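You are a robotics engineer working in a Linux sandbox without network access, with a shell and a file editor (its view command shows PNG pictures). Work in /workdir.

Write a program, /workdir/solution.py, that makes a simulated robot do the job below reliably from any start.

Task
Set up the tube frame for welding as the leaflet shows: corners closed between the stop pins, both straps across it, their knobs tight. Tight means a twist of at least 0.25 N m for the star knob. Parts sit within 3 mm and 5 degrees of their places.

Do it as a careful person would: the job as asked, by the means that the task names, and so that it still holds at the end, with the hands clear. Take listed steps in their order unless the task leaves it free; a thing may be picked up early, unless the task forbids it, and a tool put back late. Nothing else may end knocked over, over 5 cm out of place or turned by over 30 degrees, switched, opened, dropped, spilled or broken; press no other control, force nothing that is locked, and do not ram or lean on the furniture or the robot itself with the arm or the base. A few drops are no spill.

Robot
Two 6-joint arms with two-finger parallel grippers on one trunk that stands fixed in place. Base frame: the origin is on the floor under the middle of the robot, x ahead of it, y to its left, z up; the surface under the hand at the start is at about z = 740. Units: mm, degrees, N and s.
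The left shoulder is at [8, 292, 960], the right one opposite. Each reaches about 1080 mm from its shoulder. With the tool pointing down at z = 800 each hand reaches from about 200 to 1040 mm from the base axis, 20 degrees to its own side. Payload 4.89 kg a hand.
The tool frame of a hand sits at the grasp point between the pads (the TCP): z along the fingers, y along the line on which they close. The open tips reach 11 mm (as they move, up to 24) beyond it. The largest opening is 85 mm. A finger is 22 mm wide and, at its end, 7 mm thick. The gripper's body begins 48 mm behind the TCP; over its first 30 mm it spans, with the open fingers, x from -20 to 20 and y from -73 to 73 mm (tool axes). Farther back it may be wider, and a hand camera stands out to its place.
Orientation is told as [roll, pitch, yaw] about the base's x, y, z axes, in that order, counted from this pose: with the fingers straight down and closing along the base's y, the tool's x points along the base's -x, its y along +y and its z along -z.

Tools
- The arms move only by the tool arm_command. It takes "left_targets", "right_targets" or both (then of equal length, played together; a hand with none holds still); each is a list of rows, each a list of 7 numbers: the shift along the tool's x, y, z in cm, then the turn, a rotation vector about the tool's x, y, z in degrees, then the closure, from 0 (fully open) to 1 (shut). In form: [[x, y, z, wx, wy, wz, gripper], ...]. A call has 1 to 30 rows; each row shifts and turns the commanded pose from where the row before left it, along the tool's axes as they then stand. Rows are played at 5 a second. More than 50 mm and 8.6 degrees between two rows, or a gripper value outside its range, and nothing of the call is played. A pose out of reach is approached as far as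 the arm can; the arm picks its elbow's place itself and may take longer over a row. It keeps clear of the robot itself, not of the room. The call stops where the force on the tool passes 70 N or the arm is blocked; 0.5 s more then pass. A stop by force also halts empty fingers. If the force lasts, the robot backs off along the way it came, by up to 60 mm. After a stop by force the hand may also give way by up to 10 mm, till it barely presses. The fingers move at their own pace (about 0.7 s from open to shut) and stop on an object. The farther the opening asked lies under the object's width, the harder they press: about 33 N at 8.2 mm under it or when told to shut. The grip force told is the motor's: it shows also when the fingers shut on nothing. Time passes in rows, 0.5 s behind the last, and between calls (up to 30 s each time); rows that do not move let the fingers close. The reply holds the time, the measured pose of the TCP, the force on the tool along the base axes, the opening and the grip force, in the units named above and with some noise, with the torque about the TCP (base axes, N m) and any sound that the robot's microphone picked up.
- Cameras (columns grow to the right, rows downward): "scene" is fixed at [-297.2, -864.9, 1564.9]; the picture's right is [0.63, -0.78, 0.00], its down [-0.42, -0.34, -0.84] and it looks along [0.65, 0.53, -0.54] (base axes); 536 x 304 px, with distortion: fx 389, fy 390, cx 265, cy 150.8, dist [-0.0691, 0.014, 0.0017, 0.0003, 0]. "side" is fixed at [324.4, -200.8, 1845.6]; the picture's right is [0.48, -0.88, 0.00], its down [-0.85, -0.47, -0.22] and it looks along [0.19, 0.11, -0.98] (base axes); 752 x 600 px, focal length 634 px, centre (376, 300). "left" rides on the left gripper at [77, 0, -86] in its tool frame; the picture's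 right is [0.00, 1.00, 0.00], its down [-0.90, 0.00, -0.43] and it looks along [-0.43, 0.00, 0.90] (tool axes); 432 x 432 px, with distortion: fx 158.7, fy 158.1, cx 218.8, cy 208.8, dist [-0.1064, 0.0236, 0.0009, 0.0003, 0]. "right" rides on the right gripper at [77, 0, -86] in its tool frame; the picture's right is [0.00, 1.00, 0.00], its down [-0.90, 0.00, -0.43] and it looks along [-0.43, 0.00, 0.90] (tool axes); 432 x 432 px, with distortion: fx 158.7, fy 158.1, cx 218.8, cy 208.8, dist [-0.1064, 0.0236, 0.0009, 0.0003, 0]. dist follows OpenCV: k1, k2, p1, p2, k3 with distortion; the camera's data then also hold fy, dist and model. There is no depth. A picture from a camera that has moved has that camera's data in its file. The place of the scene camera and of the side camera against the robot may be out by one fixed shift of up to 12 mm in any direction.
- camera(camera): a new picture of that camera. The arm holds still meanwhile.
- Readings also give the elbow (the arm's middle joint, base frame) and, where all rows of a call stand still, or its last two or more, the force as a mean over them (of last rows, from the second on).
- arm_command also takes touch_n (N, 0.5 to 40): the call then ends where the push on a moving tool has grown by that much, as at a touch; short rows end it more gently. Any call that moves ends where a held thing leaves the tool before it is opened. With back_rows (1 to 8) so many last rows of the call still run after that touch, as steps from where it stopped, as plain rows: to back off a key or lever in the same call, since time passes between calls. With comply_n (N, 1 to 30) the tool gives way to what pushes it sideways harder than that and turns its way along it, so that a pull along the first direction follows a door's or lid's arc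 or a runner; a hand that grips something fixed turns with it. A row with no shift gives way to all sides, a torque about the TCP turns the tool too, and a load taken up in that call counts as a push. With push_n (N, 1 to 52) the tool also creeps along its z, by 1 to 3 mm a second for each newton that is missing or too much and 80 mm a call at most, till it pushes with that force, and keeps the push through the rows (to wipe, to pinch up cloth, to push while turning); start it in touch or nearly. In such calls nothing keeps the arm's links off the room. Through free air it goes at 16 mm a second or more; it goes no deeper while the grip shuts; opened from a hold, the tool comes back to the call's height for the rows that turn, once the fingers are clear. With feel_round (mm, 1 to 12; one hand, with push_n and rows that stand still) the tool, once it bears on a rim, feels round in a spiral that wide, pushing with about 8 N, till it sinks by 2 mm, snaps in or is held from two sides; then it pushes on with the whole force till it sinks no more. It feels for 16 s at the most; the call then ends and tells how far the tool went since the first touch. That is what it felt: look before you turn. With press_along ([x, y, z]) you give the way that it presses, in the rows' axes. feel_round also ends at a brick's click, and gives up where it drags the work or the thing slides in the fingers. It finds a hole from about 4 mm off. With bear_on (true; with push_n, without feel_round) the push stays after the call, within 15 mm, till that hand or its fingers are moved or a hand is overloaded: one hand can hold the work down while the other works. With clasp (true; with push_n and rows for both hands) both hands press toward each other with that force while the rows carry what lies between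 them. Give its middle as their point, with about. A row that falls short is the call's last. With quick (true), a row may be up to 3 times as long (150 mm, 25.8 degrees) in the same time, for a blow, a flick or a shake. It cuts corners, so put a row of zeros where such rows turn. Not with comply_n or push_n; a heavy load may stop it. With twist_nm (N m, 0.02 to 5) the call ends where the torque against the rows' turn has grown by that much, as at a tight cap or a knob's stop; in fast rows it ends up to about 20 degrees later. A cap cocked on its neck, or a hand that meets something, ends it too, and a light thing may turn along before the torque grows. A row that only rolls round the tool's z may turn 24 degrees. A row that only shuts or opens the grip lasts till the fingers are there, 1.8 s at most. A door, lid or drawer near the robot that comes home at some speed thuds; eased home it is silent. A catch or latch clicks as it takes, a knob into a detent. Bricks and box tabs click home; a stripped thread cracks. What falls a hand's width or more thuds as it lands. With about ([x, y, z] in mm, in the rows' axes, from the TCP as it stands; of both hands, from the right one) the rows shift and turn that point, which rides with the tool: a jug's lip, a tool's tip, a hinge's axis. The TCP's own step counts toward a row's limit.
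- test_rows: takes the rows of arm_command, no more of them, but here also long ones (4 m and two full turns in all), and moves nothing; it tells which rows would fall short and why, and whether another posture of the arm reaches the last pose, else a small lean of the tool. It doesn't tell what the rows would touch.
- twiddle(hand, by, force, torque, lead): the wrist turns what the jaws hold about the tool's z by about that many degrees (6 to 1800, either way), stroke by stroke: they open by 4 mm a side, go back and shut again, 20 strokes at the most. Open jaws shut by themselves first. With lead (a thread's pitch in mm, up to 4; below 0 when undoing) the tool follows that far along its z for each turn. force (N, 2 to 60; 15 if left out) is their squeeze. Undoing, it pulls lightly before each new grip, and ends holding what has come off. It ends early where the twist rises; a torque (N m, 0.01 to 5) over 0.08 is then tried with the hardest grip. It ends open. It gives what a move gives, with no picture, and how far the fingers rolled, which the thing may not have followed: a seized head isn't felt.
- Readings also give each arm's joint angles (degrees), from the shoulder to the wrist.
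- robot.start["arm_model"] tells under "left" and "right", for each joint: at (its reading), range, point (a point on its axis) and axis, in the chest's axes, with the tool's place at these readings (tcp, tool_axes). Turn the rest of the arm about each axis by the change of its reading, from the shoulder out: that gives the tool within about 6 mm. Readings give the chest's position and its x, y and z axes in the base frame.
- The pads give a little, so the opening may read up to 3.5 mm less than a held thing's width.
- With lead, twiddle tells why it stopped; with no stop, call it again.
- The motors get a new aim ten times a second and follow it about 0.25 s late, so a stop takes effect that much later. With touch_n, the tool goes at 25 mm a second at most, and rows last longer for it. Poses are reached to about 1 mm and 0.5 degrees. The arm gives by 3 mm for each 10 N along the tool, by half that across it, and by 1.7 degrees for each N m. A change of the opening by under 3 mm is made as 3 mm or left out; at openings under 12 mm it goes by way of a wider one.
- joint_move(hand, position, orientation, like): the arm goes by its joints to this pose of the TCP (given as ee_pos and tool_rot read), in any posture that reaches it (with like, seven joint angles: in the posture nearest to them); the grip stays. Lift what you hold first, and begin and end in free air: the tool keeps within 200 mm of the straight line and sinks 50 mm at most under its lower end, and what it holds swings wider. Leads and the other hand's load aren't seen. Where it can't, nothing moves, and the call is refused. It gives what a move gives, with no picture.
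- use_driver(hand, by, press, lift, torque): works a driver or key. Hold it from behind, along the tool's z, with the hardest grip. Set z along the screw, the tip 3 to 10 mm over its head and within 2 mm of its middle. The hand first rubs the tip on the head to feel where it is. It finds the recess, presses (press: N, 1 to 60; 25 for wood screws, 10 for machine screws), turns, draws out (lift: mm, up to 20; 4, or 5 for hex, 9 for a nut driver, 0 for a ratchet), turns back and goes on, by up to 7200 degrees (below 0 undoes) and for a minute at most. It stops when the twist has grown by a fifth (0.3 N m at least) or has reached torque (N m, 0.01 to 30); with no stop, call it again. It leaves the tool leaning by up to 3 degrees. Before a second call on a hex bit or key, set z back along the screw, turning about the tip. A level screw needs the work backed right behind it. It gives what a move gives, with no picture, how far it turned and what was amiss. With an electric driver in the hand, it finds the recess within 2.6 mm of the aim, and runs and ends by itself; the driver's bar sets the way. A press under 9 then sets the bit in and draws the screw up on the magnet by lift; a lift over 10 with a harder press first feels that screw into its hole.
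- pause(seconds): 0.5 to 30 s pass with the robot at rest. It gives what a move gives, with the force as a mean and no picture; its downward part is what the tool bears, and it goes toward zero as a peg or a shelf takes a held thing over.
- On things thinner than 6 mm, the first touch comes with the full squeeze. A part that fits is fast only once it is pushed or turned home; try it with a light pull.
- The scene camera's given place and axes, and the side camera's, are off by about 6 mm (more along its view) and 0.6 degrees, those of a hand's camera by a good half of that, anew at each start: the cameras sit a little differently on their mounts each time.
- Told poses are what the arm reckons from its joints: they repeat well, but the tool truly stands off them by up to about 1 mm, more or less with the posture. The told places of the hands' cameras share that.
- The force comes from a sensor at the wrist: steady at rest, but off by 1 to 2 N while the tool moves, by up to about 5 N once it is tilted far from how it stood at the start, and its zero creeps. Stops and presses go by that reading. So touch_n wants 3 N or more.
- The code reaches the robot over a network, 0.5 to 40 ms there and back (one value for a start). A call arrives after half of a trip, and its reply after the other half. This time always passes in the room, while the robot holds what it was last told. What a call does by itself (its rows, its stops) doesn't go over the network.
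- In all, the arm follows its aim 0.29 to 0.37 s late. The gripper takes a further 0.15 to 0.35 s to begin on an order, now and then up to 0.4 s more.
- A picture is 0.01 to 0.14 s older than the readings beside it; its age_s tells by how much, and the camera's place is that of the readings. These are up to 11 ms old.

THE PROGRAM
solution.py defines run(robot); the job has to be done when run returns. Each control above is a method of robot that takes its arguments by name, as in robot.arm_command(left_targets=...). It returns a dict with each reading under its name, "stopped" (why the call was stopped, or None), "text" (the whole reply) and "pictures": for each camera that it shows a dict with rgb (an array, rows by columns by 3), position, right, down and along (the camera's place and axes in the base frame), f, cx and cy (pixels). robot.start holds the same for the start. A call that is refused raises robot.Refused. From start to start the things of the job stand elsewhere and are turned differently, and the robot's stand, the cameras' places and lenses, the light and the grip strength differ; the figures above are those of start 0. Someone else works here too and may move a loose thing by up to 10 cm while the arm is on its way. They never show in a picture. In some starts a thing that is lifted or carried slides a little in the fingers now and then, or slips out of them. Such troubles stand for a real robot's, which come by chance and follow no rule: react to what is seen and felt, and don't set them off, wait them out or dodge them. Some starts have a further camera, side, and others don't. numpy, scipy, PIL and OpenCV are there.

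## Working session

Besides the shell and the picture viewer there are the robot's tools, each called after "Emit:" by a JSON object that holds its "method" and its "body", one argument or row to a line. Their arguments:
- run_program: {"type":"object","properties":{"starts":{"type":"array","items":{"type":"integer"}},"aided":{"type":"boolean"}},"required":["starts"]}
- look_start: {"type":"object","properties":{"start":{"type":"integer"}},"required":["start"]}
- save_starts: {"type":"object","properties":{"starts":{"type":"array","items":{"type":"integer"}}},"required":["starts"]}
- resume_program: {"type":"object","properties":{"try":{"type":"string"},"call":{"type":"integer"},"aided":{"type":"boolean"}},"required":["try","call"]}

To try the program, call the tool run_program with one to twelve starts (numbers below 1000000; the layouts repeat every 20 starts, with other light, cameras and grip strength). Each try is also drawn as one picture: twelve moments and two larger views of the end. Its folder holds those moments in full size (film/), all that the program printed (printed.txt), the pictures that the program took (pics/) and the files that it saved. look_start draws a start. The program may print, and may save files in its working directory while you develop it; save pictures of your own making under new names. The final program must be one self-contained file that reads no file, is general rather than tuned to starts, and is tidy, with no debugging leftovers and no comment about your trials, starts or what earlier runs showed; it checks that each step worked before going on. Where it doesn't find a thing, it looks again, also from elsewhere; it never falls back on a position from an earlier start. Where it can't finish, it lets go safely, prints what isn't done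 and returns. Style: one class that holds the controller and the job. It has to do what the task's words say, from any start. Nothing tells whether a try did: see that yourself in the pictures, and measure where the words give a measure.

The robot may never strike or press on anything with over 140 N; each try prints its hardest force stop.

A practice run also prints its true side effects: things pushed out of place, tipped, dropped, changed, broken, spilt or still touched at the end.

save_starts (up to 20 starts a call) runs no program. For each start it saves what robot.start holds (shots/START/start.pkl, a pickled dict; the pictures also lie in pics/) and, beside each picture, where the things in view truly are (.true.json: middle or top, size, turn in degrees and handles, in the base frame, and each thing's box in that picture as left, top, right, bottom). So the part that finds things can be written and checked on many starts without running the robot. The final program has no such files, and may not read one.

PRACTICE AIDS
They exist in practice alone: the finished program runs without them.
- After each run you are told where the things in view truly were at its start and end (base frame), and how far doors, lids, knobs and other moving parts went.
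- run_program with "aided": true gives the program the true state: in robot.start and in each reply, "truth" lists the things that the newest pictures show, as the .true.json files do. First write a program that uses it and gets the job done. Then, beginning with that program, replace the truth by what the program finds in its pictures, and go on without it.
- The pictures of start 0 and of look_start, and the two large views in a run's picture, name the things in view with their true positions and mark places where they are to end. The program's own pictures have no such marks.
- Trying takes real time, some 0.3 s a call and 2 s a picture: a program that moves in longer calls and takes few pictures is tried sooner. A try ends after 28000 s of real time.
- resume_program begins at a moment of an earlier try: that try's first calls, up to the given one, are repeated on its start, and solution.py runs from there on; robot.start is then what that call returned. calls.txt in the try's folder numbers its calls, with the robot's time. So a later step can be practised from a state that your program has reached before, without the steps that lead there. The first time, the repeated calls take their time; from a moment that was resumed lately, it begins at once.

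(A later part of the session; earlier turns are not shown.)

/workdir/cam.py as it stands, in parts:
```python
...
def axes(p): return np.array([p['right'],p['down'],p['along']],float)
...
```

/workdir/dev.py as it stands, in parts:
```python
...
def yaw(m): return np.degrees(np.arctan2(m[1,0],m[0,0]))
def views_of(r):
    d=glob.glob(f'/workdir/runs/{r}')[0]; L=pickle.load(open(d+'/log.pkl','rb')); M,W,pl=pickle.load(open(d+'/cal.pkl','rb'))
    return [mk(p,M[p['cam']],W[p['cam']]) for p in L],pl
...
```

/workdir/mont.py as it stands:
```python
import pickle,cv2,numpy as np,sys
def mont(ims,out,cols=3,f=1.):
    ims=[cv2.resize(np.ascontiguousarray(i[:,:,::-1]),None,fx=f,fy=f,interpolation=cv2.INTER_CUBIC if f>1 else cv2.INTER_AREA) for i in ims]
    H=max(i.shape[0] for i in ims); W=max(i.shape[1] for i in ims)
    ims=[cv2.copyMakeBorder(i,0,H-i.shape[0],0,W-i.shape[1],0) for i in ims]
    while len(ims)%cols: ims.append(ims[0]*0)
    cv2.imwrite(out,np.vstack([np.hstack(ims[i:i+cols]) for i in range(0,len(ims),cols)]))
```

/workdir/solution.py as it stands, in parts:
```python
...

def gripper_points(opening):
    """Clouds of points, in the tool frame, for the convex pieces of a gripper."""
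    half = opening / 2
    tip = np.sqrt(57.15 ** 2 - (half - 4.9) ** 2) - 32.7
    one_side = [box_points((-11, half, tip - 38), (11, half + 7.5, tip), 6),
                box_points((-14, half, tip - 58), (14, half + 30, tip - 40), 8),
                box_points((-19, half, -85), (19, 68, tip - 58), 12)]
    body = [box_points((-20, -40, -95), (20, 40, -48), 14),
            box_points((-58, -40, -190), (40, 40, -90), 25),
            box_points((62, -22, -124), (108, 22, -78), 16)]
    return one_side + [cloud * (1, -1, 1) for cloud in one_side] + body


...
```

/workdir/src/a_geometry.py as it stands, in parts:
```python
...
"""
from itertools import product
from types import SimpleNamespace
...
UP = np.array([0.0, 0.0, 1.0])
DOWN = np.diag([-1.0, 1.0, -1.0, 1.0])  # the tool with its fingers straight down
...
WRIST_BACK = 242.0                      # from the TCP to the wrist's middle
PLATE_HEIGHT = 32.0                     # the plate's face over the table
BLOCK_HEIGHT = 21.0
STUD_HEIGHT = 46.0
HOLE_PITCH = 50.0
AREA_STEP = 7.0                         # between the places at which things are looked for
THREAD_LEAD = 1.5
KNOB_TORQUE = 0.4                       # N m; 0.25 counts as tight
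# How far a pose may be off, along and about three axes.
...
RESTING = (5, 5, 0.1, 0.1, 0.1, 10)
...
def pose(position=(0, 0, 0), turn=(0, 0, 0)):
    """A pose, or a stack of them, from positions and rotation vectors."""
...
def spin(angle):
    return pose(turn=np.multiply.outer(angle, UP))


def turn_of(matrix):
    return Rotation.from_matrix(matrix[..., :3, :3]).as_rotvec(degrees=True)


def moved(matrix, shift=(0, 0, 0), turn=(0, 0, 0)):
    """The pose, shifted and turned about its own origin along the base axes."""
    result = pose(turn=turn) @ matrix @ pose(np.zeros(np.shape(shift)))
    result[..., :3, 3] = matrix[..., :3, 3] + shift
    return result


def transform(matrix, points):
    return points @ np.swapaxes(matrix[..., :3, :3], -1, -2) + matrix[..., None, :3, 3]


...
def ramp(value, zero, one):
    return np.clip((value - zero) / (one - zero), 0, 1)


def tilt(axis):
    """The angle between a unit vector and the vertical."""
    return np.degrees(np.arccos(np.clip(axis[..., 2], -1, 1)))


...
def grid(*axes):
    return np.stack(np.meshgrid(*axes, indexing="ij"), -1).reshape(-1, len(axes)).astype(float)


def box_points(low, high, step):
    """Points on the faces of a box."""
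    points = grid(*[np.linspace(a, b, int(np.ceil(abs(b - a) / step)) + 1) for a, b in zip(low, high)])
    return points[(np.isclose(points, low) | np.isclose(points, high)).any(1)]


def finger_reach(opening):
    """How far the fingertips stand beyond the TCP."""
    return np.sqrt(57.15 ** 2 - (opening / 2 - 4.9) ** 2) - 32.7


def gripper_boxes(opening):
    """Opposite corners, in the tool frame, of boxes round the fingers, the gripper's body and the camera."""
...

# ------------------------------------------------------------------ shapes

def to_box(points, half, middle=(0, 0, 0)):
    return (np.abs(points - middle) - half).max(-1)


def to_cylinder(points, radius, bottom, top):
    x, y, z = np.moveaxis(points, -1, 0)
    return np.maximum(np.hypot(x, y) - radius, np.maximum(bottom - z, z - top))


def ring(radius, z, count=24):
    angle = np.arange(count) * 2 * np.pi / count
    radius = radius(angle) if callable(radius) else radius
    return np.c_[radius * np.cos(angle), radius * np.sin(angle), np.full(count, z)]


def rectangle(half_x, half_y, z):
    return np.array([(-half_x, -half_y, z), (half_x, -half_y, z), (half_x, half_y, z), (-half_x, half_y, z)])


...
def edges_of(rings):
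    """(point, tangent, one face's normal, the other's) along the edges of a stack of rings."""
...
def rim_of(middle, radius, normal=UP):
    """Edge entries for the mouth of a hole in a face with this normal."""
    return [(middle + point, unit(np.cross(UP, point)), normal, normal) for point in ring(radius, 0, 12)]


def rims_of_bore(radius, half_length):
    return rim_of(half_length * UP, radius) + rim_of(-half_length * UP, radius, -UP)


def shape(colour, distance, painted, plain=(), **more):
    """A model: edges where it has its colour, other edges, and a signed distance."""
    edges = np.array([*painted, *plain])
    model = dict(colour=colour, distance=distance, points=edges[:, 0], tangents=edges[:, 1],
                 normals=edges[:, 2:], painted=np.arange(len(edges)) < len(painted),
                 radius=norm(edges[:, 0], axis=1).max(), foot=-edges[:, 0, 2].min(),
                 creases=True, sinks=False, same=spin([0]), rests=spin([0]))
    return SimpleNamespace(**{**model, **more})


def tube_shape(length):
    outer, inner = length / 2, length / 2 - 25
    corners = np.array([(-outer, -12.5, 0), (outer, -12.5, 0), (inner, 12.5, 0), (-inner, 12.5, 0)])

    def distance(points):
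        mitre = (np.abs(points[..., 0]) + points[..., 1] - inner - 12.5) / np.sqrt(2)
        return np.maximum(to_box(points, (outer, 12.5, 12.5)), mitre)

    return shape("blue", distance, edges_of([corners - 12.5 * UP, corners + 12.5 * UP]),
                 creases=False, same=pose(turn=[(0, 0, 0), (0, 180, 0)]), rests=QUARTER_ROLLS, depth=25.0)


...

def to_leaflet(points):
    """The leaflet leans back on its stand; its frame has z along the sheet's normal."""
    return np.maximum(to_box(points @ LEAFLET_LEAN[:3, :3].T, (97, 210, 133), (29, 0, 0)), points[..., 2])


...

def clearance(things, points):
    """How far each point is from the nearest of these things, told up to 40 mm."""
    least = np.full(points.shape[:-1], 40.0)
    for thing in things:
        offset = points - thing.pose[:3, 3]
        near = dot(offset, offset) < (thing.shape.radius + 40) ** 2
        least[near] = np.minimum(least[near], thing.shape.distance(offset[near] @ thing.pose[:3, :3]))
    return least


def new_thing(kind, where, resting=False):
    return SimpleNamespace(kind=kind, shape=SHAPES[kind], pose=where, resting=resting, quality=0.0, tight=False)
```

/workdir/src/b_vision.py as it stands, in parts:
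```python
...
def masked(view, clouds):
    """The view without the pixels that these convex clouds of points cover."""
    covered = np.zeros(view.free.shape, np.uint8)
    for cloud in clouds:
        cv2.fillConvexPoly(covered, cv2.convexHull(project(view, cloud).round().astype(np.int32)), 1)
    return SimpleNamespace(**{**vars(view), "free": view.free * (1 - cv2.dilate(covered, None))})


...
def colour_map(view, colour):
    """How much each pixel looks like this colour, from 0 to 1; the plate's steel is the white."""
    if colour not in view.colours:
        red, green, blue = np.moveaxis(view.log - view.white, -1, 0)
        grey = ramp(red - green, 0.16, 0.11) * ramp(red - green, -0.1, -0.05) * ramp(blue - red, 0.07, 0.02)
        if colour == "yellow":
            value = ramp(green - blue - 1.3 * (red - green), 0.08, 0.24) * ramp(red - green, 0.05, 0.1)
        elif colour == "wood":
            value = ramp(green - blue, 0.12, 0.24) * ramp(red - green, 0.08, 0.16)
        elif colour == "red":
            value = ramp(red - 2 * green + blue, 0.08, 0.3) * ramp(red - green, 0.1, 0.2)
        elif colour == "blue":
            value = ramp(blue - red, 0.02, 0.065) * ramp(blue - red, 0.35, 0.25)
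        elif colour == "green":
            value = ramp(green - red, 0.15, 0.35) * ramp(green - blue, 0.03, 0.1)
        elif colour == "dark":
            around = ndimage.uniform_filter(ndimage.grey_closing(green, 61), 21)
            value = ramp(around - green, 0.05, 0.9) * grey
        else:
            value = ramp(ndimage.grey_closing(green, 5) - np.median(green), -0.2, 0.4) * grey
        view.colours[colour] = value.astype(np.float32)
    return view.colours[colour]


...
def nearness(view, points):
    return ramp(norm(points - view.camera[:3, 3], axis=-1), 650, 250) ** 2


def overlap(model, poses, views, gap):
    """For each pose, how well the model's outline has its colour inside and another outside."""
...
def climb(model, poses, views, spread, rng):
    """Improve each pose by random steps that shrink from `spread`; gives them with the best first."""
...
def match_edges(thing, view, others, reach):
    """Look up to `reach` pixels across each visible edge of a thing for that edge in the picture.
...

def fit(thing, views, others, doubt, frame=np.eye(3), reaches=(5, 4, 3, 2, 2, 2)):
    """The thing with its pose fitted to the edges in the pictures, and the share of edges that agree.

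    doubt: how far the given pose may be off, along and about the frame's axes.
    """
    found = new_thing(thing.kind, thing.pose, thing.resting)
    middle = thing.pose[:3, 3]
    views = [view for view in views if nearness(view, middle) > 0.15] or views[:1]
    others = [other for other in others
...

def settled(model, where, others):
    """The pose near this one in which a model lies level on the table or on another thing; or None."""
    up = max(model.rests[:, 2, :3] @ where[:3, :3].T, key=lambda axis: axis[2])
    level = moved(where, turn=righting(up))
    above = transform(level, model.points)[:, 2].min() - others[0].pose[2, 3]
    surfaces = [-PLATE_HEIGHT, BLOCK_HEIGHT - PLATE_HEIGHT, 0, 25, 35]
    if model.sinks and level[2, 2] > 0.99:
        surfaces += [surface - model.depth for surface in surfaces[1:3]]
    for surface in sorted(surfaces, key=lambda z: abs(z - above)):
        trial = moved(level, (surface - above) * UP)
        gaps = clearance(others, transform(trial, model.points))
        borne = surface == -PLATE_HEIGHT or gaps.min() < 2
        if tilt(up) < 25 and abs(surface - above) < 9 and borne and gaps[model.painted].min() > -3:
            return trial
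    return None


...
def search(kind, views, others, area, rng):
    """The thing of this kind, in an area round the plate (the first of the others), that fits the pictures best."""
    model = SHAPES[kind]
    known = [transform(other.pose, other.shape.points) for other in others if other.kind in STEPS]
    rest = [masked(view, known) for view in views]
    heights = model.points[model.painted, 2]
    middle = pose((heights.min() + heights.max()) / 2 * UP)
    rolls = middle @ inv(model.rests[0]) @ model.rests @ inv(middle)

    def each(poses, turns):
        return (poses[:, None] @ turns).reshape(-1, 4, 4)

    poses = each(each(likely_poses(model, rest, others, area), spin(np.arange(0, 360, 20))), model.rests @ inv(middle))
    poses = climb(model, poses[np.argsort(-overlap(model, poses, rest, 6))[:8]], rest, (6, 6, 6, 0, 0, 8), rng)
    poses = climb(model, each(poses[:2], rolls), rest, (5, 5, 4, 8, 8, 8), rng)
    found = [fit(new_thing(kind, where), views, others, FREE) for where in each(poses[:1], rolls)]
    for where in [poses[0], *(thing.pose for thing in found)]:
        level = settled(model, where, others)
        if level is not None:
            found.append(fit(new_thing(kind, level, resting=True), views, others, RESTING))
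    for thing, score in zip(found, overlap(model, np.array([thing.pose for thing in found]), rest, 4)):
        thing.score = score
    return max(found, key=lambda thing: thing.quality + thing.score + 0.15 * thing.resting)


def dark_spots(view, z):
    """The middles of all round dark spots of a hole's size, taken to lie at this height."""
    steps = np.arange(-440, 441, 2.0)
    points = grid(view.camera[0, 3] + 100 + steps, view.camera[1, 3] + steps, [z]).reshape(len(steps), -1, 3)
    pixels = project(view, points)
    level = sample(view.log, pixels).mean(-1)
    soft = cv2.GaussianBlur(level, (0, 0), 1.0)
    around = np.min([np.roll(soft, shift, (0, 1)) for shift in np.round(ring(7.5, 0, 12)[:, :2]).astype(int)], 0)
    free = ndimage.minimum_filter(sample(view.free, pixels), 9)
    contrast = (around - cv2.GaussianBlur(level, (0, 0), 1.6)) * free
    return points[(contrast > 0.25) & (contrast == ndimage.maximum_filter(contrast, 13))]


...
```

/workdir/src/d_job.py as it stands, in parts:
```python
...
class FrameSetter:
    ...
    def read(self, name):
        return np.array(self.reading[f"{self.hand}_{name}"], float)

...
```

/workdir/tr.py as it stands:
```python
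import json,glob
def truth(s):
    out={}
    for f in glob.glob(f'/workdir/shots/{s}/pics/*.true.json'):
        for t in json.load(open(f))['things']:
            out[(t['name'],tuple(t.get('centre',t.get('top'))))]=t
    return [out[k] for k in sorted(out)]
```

```bash
cd /workdir && python - <<'E'
s=open('src/a_geometry.py').read()
a=s.index("def to_leaflet"); b=s.index("def clearance")
s=s[:a]+'''def leaflet_shape():
    """A sheet that leans back on its stand."""
    lean = pose(turn=(0, -63, 0))[:3, :3]
    edges = np.array(edges_of([rectangle(148.5, 210, -0.5), rectangle(148.5, 210, 0)])) @ lean.T
    return shape("bright", lambda points: np.maximum(to_box(points, (97, 210, 133), (29, 0, 0)), points @ lean[:, 2]),
                 edges, creases=False)


def grips_of(width, height, depths, offsets=(0,), middle=0, lean=180, roll=0):
    """Grips across a part's y, each as (the tool's pose on the part, width, cost).

    The fingertips go by `depths` beyond the middle of the sides that they hold.
    """
    grips = []
    for depth, offset, angle, side in product(depths, offsets, range(-lean, lean, 5), (0, 180)):
        tool = pose((offset, 0, middle), (roll, 0, 0)) @ pose(turn=(0, angle, 0)) @ spin(side) @ DOWN
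        grips.append((tool @ pose((depth - finger_reach(width)) * UP), width,
                      40 / (height / 2 + depth) + abs(offset) / 12))
    return grips


def bar_grips(width, height, depths):
    """Grips for a bar that lies flat or on its side."""
    offsets = (0, 15, -15, 29, -29, 45, -45)
    return (grips_of(width, height, [depth for depth in depths if height / 2 + depth >= 6], offsets, lean=30)
            + grips_of(height, width, depths, offsets, lean=15, roll=90)
            + grips_of(height, width, depths, offsets, lean=15, roll=-90))


QUARTER_ROLLS = pose(turn=[(angle, 0, 0) for angle in (0, 90, 180, 270)])
# The plate's frame: its origin in the middle of the face, y through both studs.
HOLES = np.array([(x, y, 0.0) for x in range(-100, 101, 50) for y in range(-150, 151, 50)
                  if (x, abs(y)) != (0, 50)])

# same: turns that leave a part as it was; rests: the ways in which it can lie;
# leans: how far from upright it may be set down on the way to a better grip;
# depth: how far it goes down from the first touch into its place;
# forces: the touch that stops it on that way, and the push that then seats it (N).
SHAPES = {
    "plate": shape(None, to_plate, [], [edge for hole in HOLES for edge in rim_of(hole, 8)], radius=220.0),
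    "leaflet": leaflet_shape(),
    "tin": shape("green", lambda points: to_cylinder(points, 33, -75, 75), edges_of([ring(33, -75), ring(33, 75)])),
    "block": shape("wood", lambda points: to_box(points, (82, 54, 10.5)),
                   edges_of([rectangle(82, 54, -10.5), rectangle(82, 54, 10.5)])),
    "stop pin": shape("yellow", to_pin, edges_of([ring(12.5, -4), ring(12.5, 17), ring(9.9, 20.5)]),
                      edges_of([ring(7.8, -20.5), ring(7.8, -3)]), round=True,
                      same=spin(np.arange(0, 360, 15)), rests=QUARTER_ROLLS, leans=(0, 90),
                      grips=grips_of(25, 25, (9.5, 5, 2, -2), middle=8), depth=16, forces=(4, 14)),
    "long tube": tube_shape(273),
    "short tube": tube_shape(173),
    "strap": shape("red", lambda points: to_box(points, (84, 13, 5)),
                   edges_of([rectangle(84, 13, -5), rectangle(84, 13, 5)]), rims_of_bore(5.4, 5),
                   same=pose(turn=[(0, 0, 0), (0, 0, 180), (0, 180, 0), (180, 0, 0)]),
                   rests=QUARTER_ROLLS, leans=(0, 30, 45, 55),
                   grips=bar_grips(26, 10, (3.4, 1, -3)), depth=21, forces=(22, 45)),
    "star knob": shape("dark", to_knob,
                       edges_of([ring(star, -1.5, 48), ring(star, 9.5, 48), ring(star, 11.5, 48) * (0.89, 0.89, 1)]),
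                       edges_of([ring(10, -11.5), ring(10, -1)]) + rims_of_bore(5.3, 11.5),
                       same=spin(np.arange(0, 360, 60)), rests=QUARTER_ROLLS, leans=(0, 25, 45, 90),
                       grips=grips_of(37, 13, (11, 7, 3), middle=5), depth=2, forces=(4, 8)),
}

# The leaflet's steps: each kind of part with its places in the plate's frame.
STEPS = {
    "stop pin": [pose((x, y, 4.5)) for x, y in
                 [(100, 100), (0, 150), (-100, 100), (100, -100), (0, -150), (-100, -100)]],
    "long tube": [pose((74.3, 0, 12.5), 90 * UP), pose((-74.3, 0, 12.5), -90 * UP)],
    "short tube": [pose((0, -124, 12.5)), pose((0, 124, 12.5), 180 * UP)],
    "strap": [pose((0, 50, 30)), pose((0, -50, 30))],
    "star knob": [pose((0, 50, 46.5)), pose((0, -50, 46.5))],
}


'''+s[b:]
s=s.replace('''                 creases=False, same=pose(turn=[(0, 0, 0), (0, 180, 0)]), rests=QUARTER_ROLLS, depth=25.0)''','''                 creases=False, same=pose(turn=[(0, 0, 0), (0, 180, 0)]), rests=QUARTER_ROLLS, leans=(0, 30, 38),
                 grips=bar_grips(25, 25, (9, 4, 0, -4.5)), depth=25, forces=(6, 12))''')
s=s.replace("sinks=False","round=False")
s=s.replace("THREAD_LEAD = 1.5","THREAD_LEAD = 1.5\nTHREAD_LENGTH = 9.0                     # how far a knob goes down as it is screwed on")
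s=s.replace("STUD_HEIGHT = 46.0","STUD_HEIGHT = 46.0")
s=s.replace("PLATE_HEIGHT = 32.0 ","WRIST_LINK = 100.0                      # from there to the end of the forearm\nARM_LENGTH = 818.0                      # from the shoulder to there, nearly stretched\nPLATE_HEIGHT = 32.0 ")
s=s.replace("quality=0.0, tight=False)","edge_match=0.0, colour_match=0.0, edges_seen=0)").replace("pose=where, resting=resting, ","pose=where, resting=resting,\n                           ")
s+='''

def misfit(thing, goal):
    """How far a part is from a pose, in mm and in degrees; turns that make no difference are left out."""
    change = inv(goal) @ thing.pose
    turns_freely = len(thing.shape.same) > 4
    angle = tilt(change[:3, 2]) if turns_freely else norm(turn_of(change @ thing.shape.same), axis=1).min()
    return np.array([norm(change[:3, 3]), angle])
'''
s=s.replace('''# ------------------------------------------------------------------ shapes''','''@cache
def gripper_points(opening):
    steps = (6, 8, 12, 6, 8, 12, 14, 25, 16)
    return np.concatenate([box_points(*box, step) for box, step in zip(gripper_boxes(opening), steps)])


# ------------------------------------------------------------------ shapes''')
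s=s.replace("from itertools import product","from functools import cache\nfrom itertools import product")
open('src/a_geometry.py','w').write(s)

s=open('src/b_vision.py').read()
s=s.replace("model.sinks","model.round")
s=s.replace("value = ramp(ndimage.grey_closing(green, 5) - np.median(green), -0.2, 0.4) * grey","value = ramp(ndimage.grey_closing(green, 5) - np.percentile(green, 75), -0.5, 0.6)")
s=s.replace('''        grey = ramp(red - green, 0.16, 0.11) * ramp(red - green, -0.1, -0.05) * ramp(blue - red, 0.07, 0.02)
''','')
s=s.replace('''            around = ndimage.uniform''','''            grey = ramp(red - green, 0.16, 0.11) * ramp(red - green, -0.1, -0.05) * ramp(blue - red, 0.07, 0.02)
            around = ndimage.uniform''')
a=s.index("def fit("); b=s.index("def settled(")
s=s[:a]+'''def apart_from(things, views):
    known = [transform(thing.pose, thing.shape.points) for thing in things if thing.kind in STEPS]
    return [masked(view, known) for view in views]


def fit(thing, views, others, doubt, frame=np.eye(3), reaches=(5, 4, 3, 2, 2, 2)):
    """The thing with its pose fitted to the edges in the pictures, and how well its edges and colour then match.

    doubt: how far the given pose may be off, along and about the frame's axes.
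    """
    found = new_thing(thing.kind, thing.pose, thing.resting)
    model, middle = thing.shape, thing.pose[:3, 3]
    views = [view for view in views if nearness(view, middle) > 0.15] or views[:1]
    others = [other for other in others
              if other is not thing and norm(other.pose[:3, 3] - middle) < other.shape.radius + model.radius + 60]
    idle_turn = np.r_[0, 0, 0, thing.pose[:3, 2] @ frame] * model.round
    stiffness = np.diag(1 / np.square(doubt)) + 100 * np.outer(idle_turn, idle_turn)
    change = np.zeros(6)
    for reach in reaches:
        matches = [match_edges(found, view, others, reach) for view in views]
        points, across, offset, pixel, clear = (np.concatenate(column) for column in zip(*matches))
        if len(points) < 8:
            return new_thing(thing.kind, thing.pose, thing.resting)
        slopes = np.c_[across @ frame, np.radians(np.cross(points - found.pose[:3, 3], across)) @ frame]
        step = np.zeros(6)
        for width in (reach, reach / 2, reach / 4):
            error = (offset - slopes @ step) / pixel
            weighted = slopes.T * clear / (1 + (error / width) ** 2) ** 2 / (0.6 * pixel) ** 2
            step = np.linalg.solve(weighted @ slopes + stiffness, weighted @ offset - stiffness @ change)
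        change += step
        found.pose = moved(found.pose, frame @ step[:3], frame @ step[3:])
    agree = clear * ramp(np.abs(offset - slopes @ step) / np.maximum(pixel, 0.8), 1.5, 0.7)
    shares = (across @ found.pose[:3, :3]) ** 2 + 1 / len(points)
    found.edge_match, found.edges_seen = min(agree @ shares / shares.sum(0)), len(points)
    if model.colour:
        found.colour_match = overlap(model, found.pose[None], apart_from(others, views), 4)[0]
    return found


def likeness(thing):
    return thing.edge_match + thing.colour_match + 0.15 * thing.resting


def convincing(thing):
    return thing.edge_match > 0.5 and thing.colour_match > 0.15 and likeness(thing) > 1.1


'''+s[b:]
s=s.replace('''    known = [transform(other.pose, other.shape.points) for other in others if other.kind in STEPS]
    rest = [masked(view, known) for view in views]
''','''    rest = apart_from(others, views)
''')
a=s.index("    for thing, score in zip(found"); b=s.index("def dark_spots")
s=s[:a]+'''    return max(found, key=likeness)


def search_standing(kind, views, others, area, rng):
    """The same for a tall thing that stands on the table."""
    model = SHAPES[kind]
    spots = grid(area[0][::3], area[1][::3], [model.foot - PLATE_HEIGHT], (-12, 0, 12))
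    poses = others[0].pose @ pose(spots[:, :3], spots[:, 3:] * UP)
    poses = poses[clearance(others, transform(poses, model.points[::5])).min(1) > 5]
    poses = climb(model, poses[np.argsort(-overlap(model, poses, views, 14))[:12]], views, (12, 12, 0, 0, 0, 5), rng)
    return fit(new_thing(kind, poses[0], resting=True), views, others, RESTING)


'''+s[b:]
s=s.replace("middle @ inv(model.rests[0]) @ model.rests","middle @ model.rests")
open('src/b_vision.py','w').write(s)
E
cat > t10.py <<'E'
from dev import *
rng=np.random.default_rng(0)
for s in map(int,sys.argv[1:]):
    V,pl=views_of(f'008_start{s}'); V=V[-20:]; V=V[6:10]+V[16:20]
    things=[new_thing('plate',pl)]; area=(np.arange(-240,420,7),np.arange(-560,660,7),np.arange(-26,60,7)); o=f'{s} '
    for k in ('leaflet','tin'):
        t0=time.time(); t=search_standing(k,V,things,area,rng); o+=f'{k} {t.pose[:3,3]-pl[:3,3]} {yaw(t.pose):.1f} {t.edge_match:.2f} {t.colour_match:.2f} t{time.time()-t0:.1f} | '
    print(o,[((x['centre']-pl[:3,3]).round(),x['yaw']+90) for x in truth(s) if x['name']=='leaflet'])
E
export OMP_NUM_THREADS=1; python t10.py 1 2 3 4 6 7 > /tmp/a.txt 2>&1 & python t10.py 8 9 11 12 14 18; wait; cat /tmp/a.txt
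```

```text
8 leaflet [292.15  22.11 100.58] 5.2 0.87 0.38 t2.4 | tin [ 371.37 -452.46   43.  ] -3.3 0.85 0.34 t1.9 |  []
9 leaflet [276.44  20.21 100.59] -4.3 0.75 0.32 t2.1 | tin [ 370.89 -452.44   43.  ] -14.9 0.63 0.35 t1.6 |  []
11 leaflet [ 286.02 -105.27  100.59] 9.0 0.90 0.41 t2.3 | tin [ 371.91 -448.55   43.  ] -10.4 0.93 0.39 t1.8 |  []
12 leaflet [281.49  44.73 100.55] -4.8 0.66 0.32 t2.6 | tin [ 370.   -451.09   43.  ] -3.4 0.49 0.29 t2.1 |  []
14 leaflet [277.24 -51.68 100.58] -3.5 0.85 0.42 t2.2 | tin [ 371.75 -453.78   43.  ] -7.1 0.69 0.31 t1.7 |  []
18 leaflet [271.81   1.16 100.58] 8.7 0.75 0.41 t2.1 | tin [ 373.13 -449.14   43.  ] -0.6 0.95 0.49 t1.6 |  []
1 leaflet [280.83 116.08 100.59] -5.2 0.81 0.33 t2.6 | tin [ 373.02 -448.19   43.  ] -15.8 0.80 0.47 t2.1 |  []
2 leaflet [263.53  71.6  100.59] 6.2 0.82 0.33 t2.8 | tin [ 372.73 -453.32   43.  ] -4.7 1.00 0.50 t1.9 |  [(array([290.,  75., 101.]), 6.0)]
3 leaflet [302.72  44.15 100.57] 3.3 0.87 0.41 t2.7 | tin [ 372.09 -453.01   43.  ] -0.7 0.83 0.40 t2.0 |  []
4 leaflet [283.12 -23.38 100.59] -10.4 0.75 0.39 t2.6 | tin [ 373.49 -448.71   43.  ] -5.3 0.91 0.41 t2.0 |  []
6 leaflet [270.47  36.91 100.59] 1.5 0.82 0.40 t2.5 | tin [ 370.99 -448.83   43.  ] -15.4 0.46 0.27 t2.1 |  []
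7 leaflet [282.81  74.91 100.57] 1.3 0.87 0.34 t2.2 | tin [ 370.24 -449.32   43.  ] -14.5 0.76 0.38 t1.9 |  []
```

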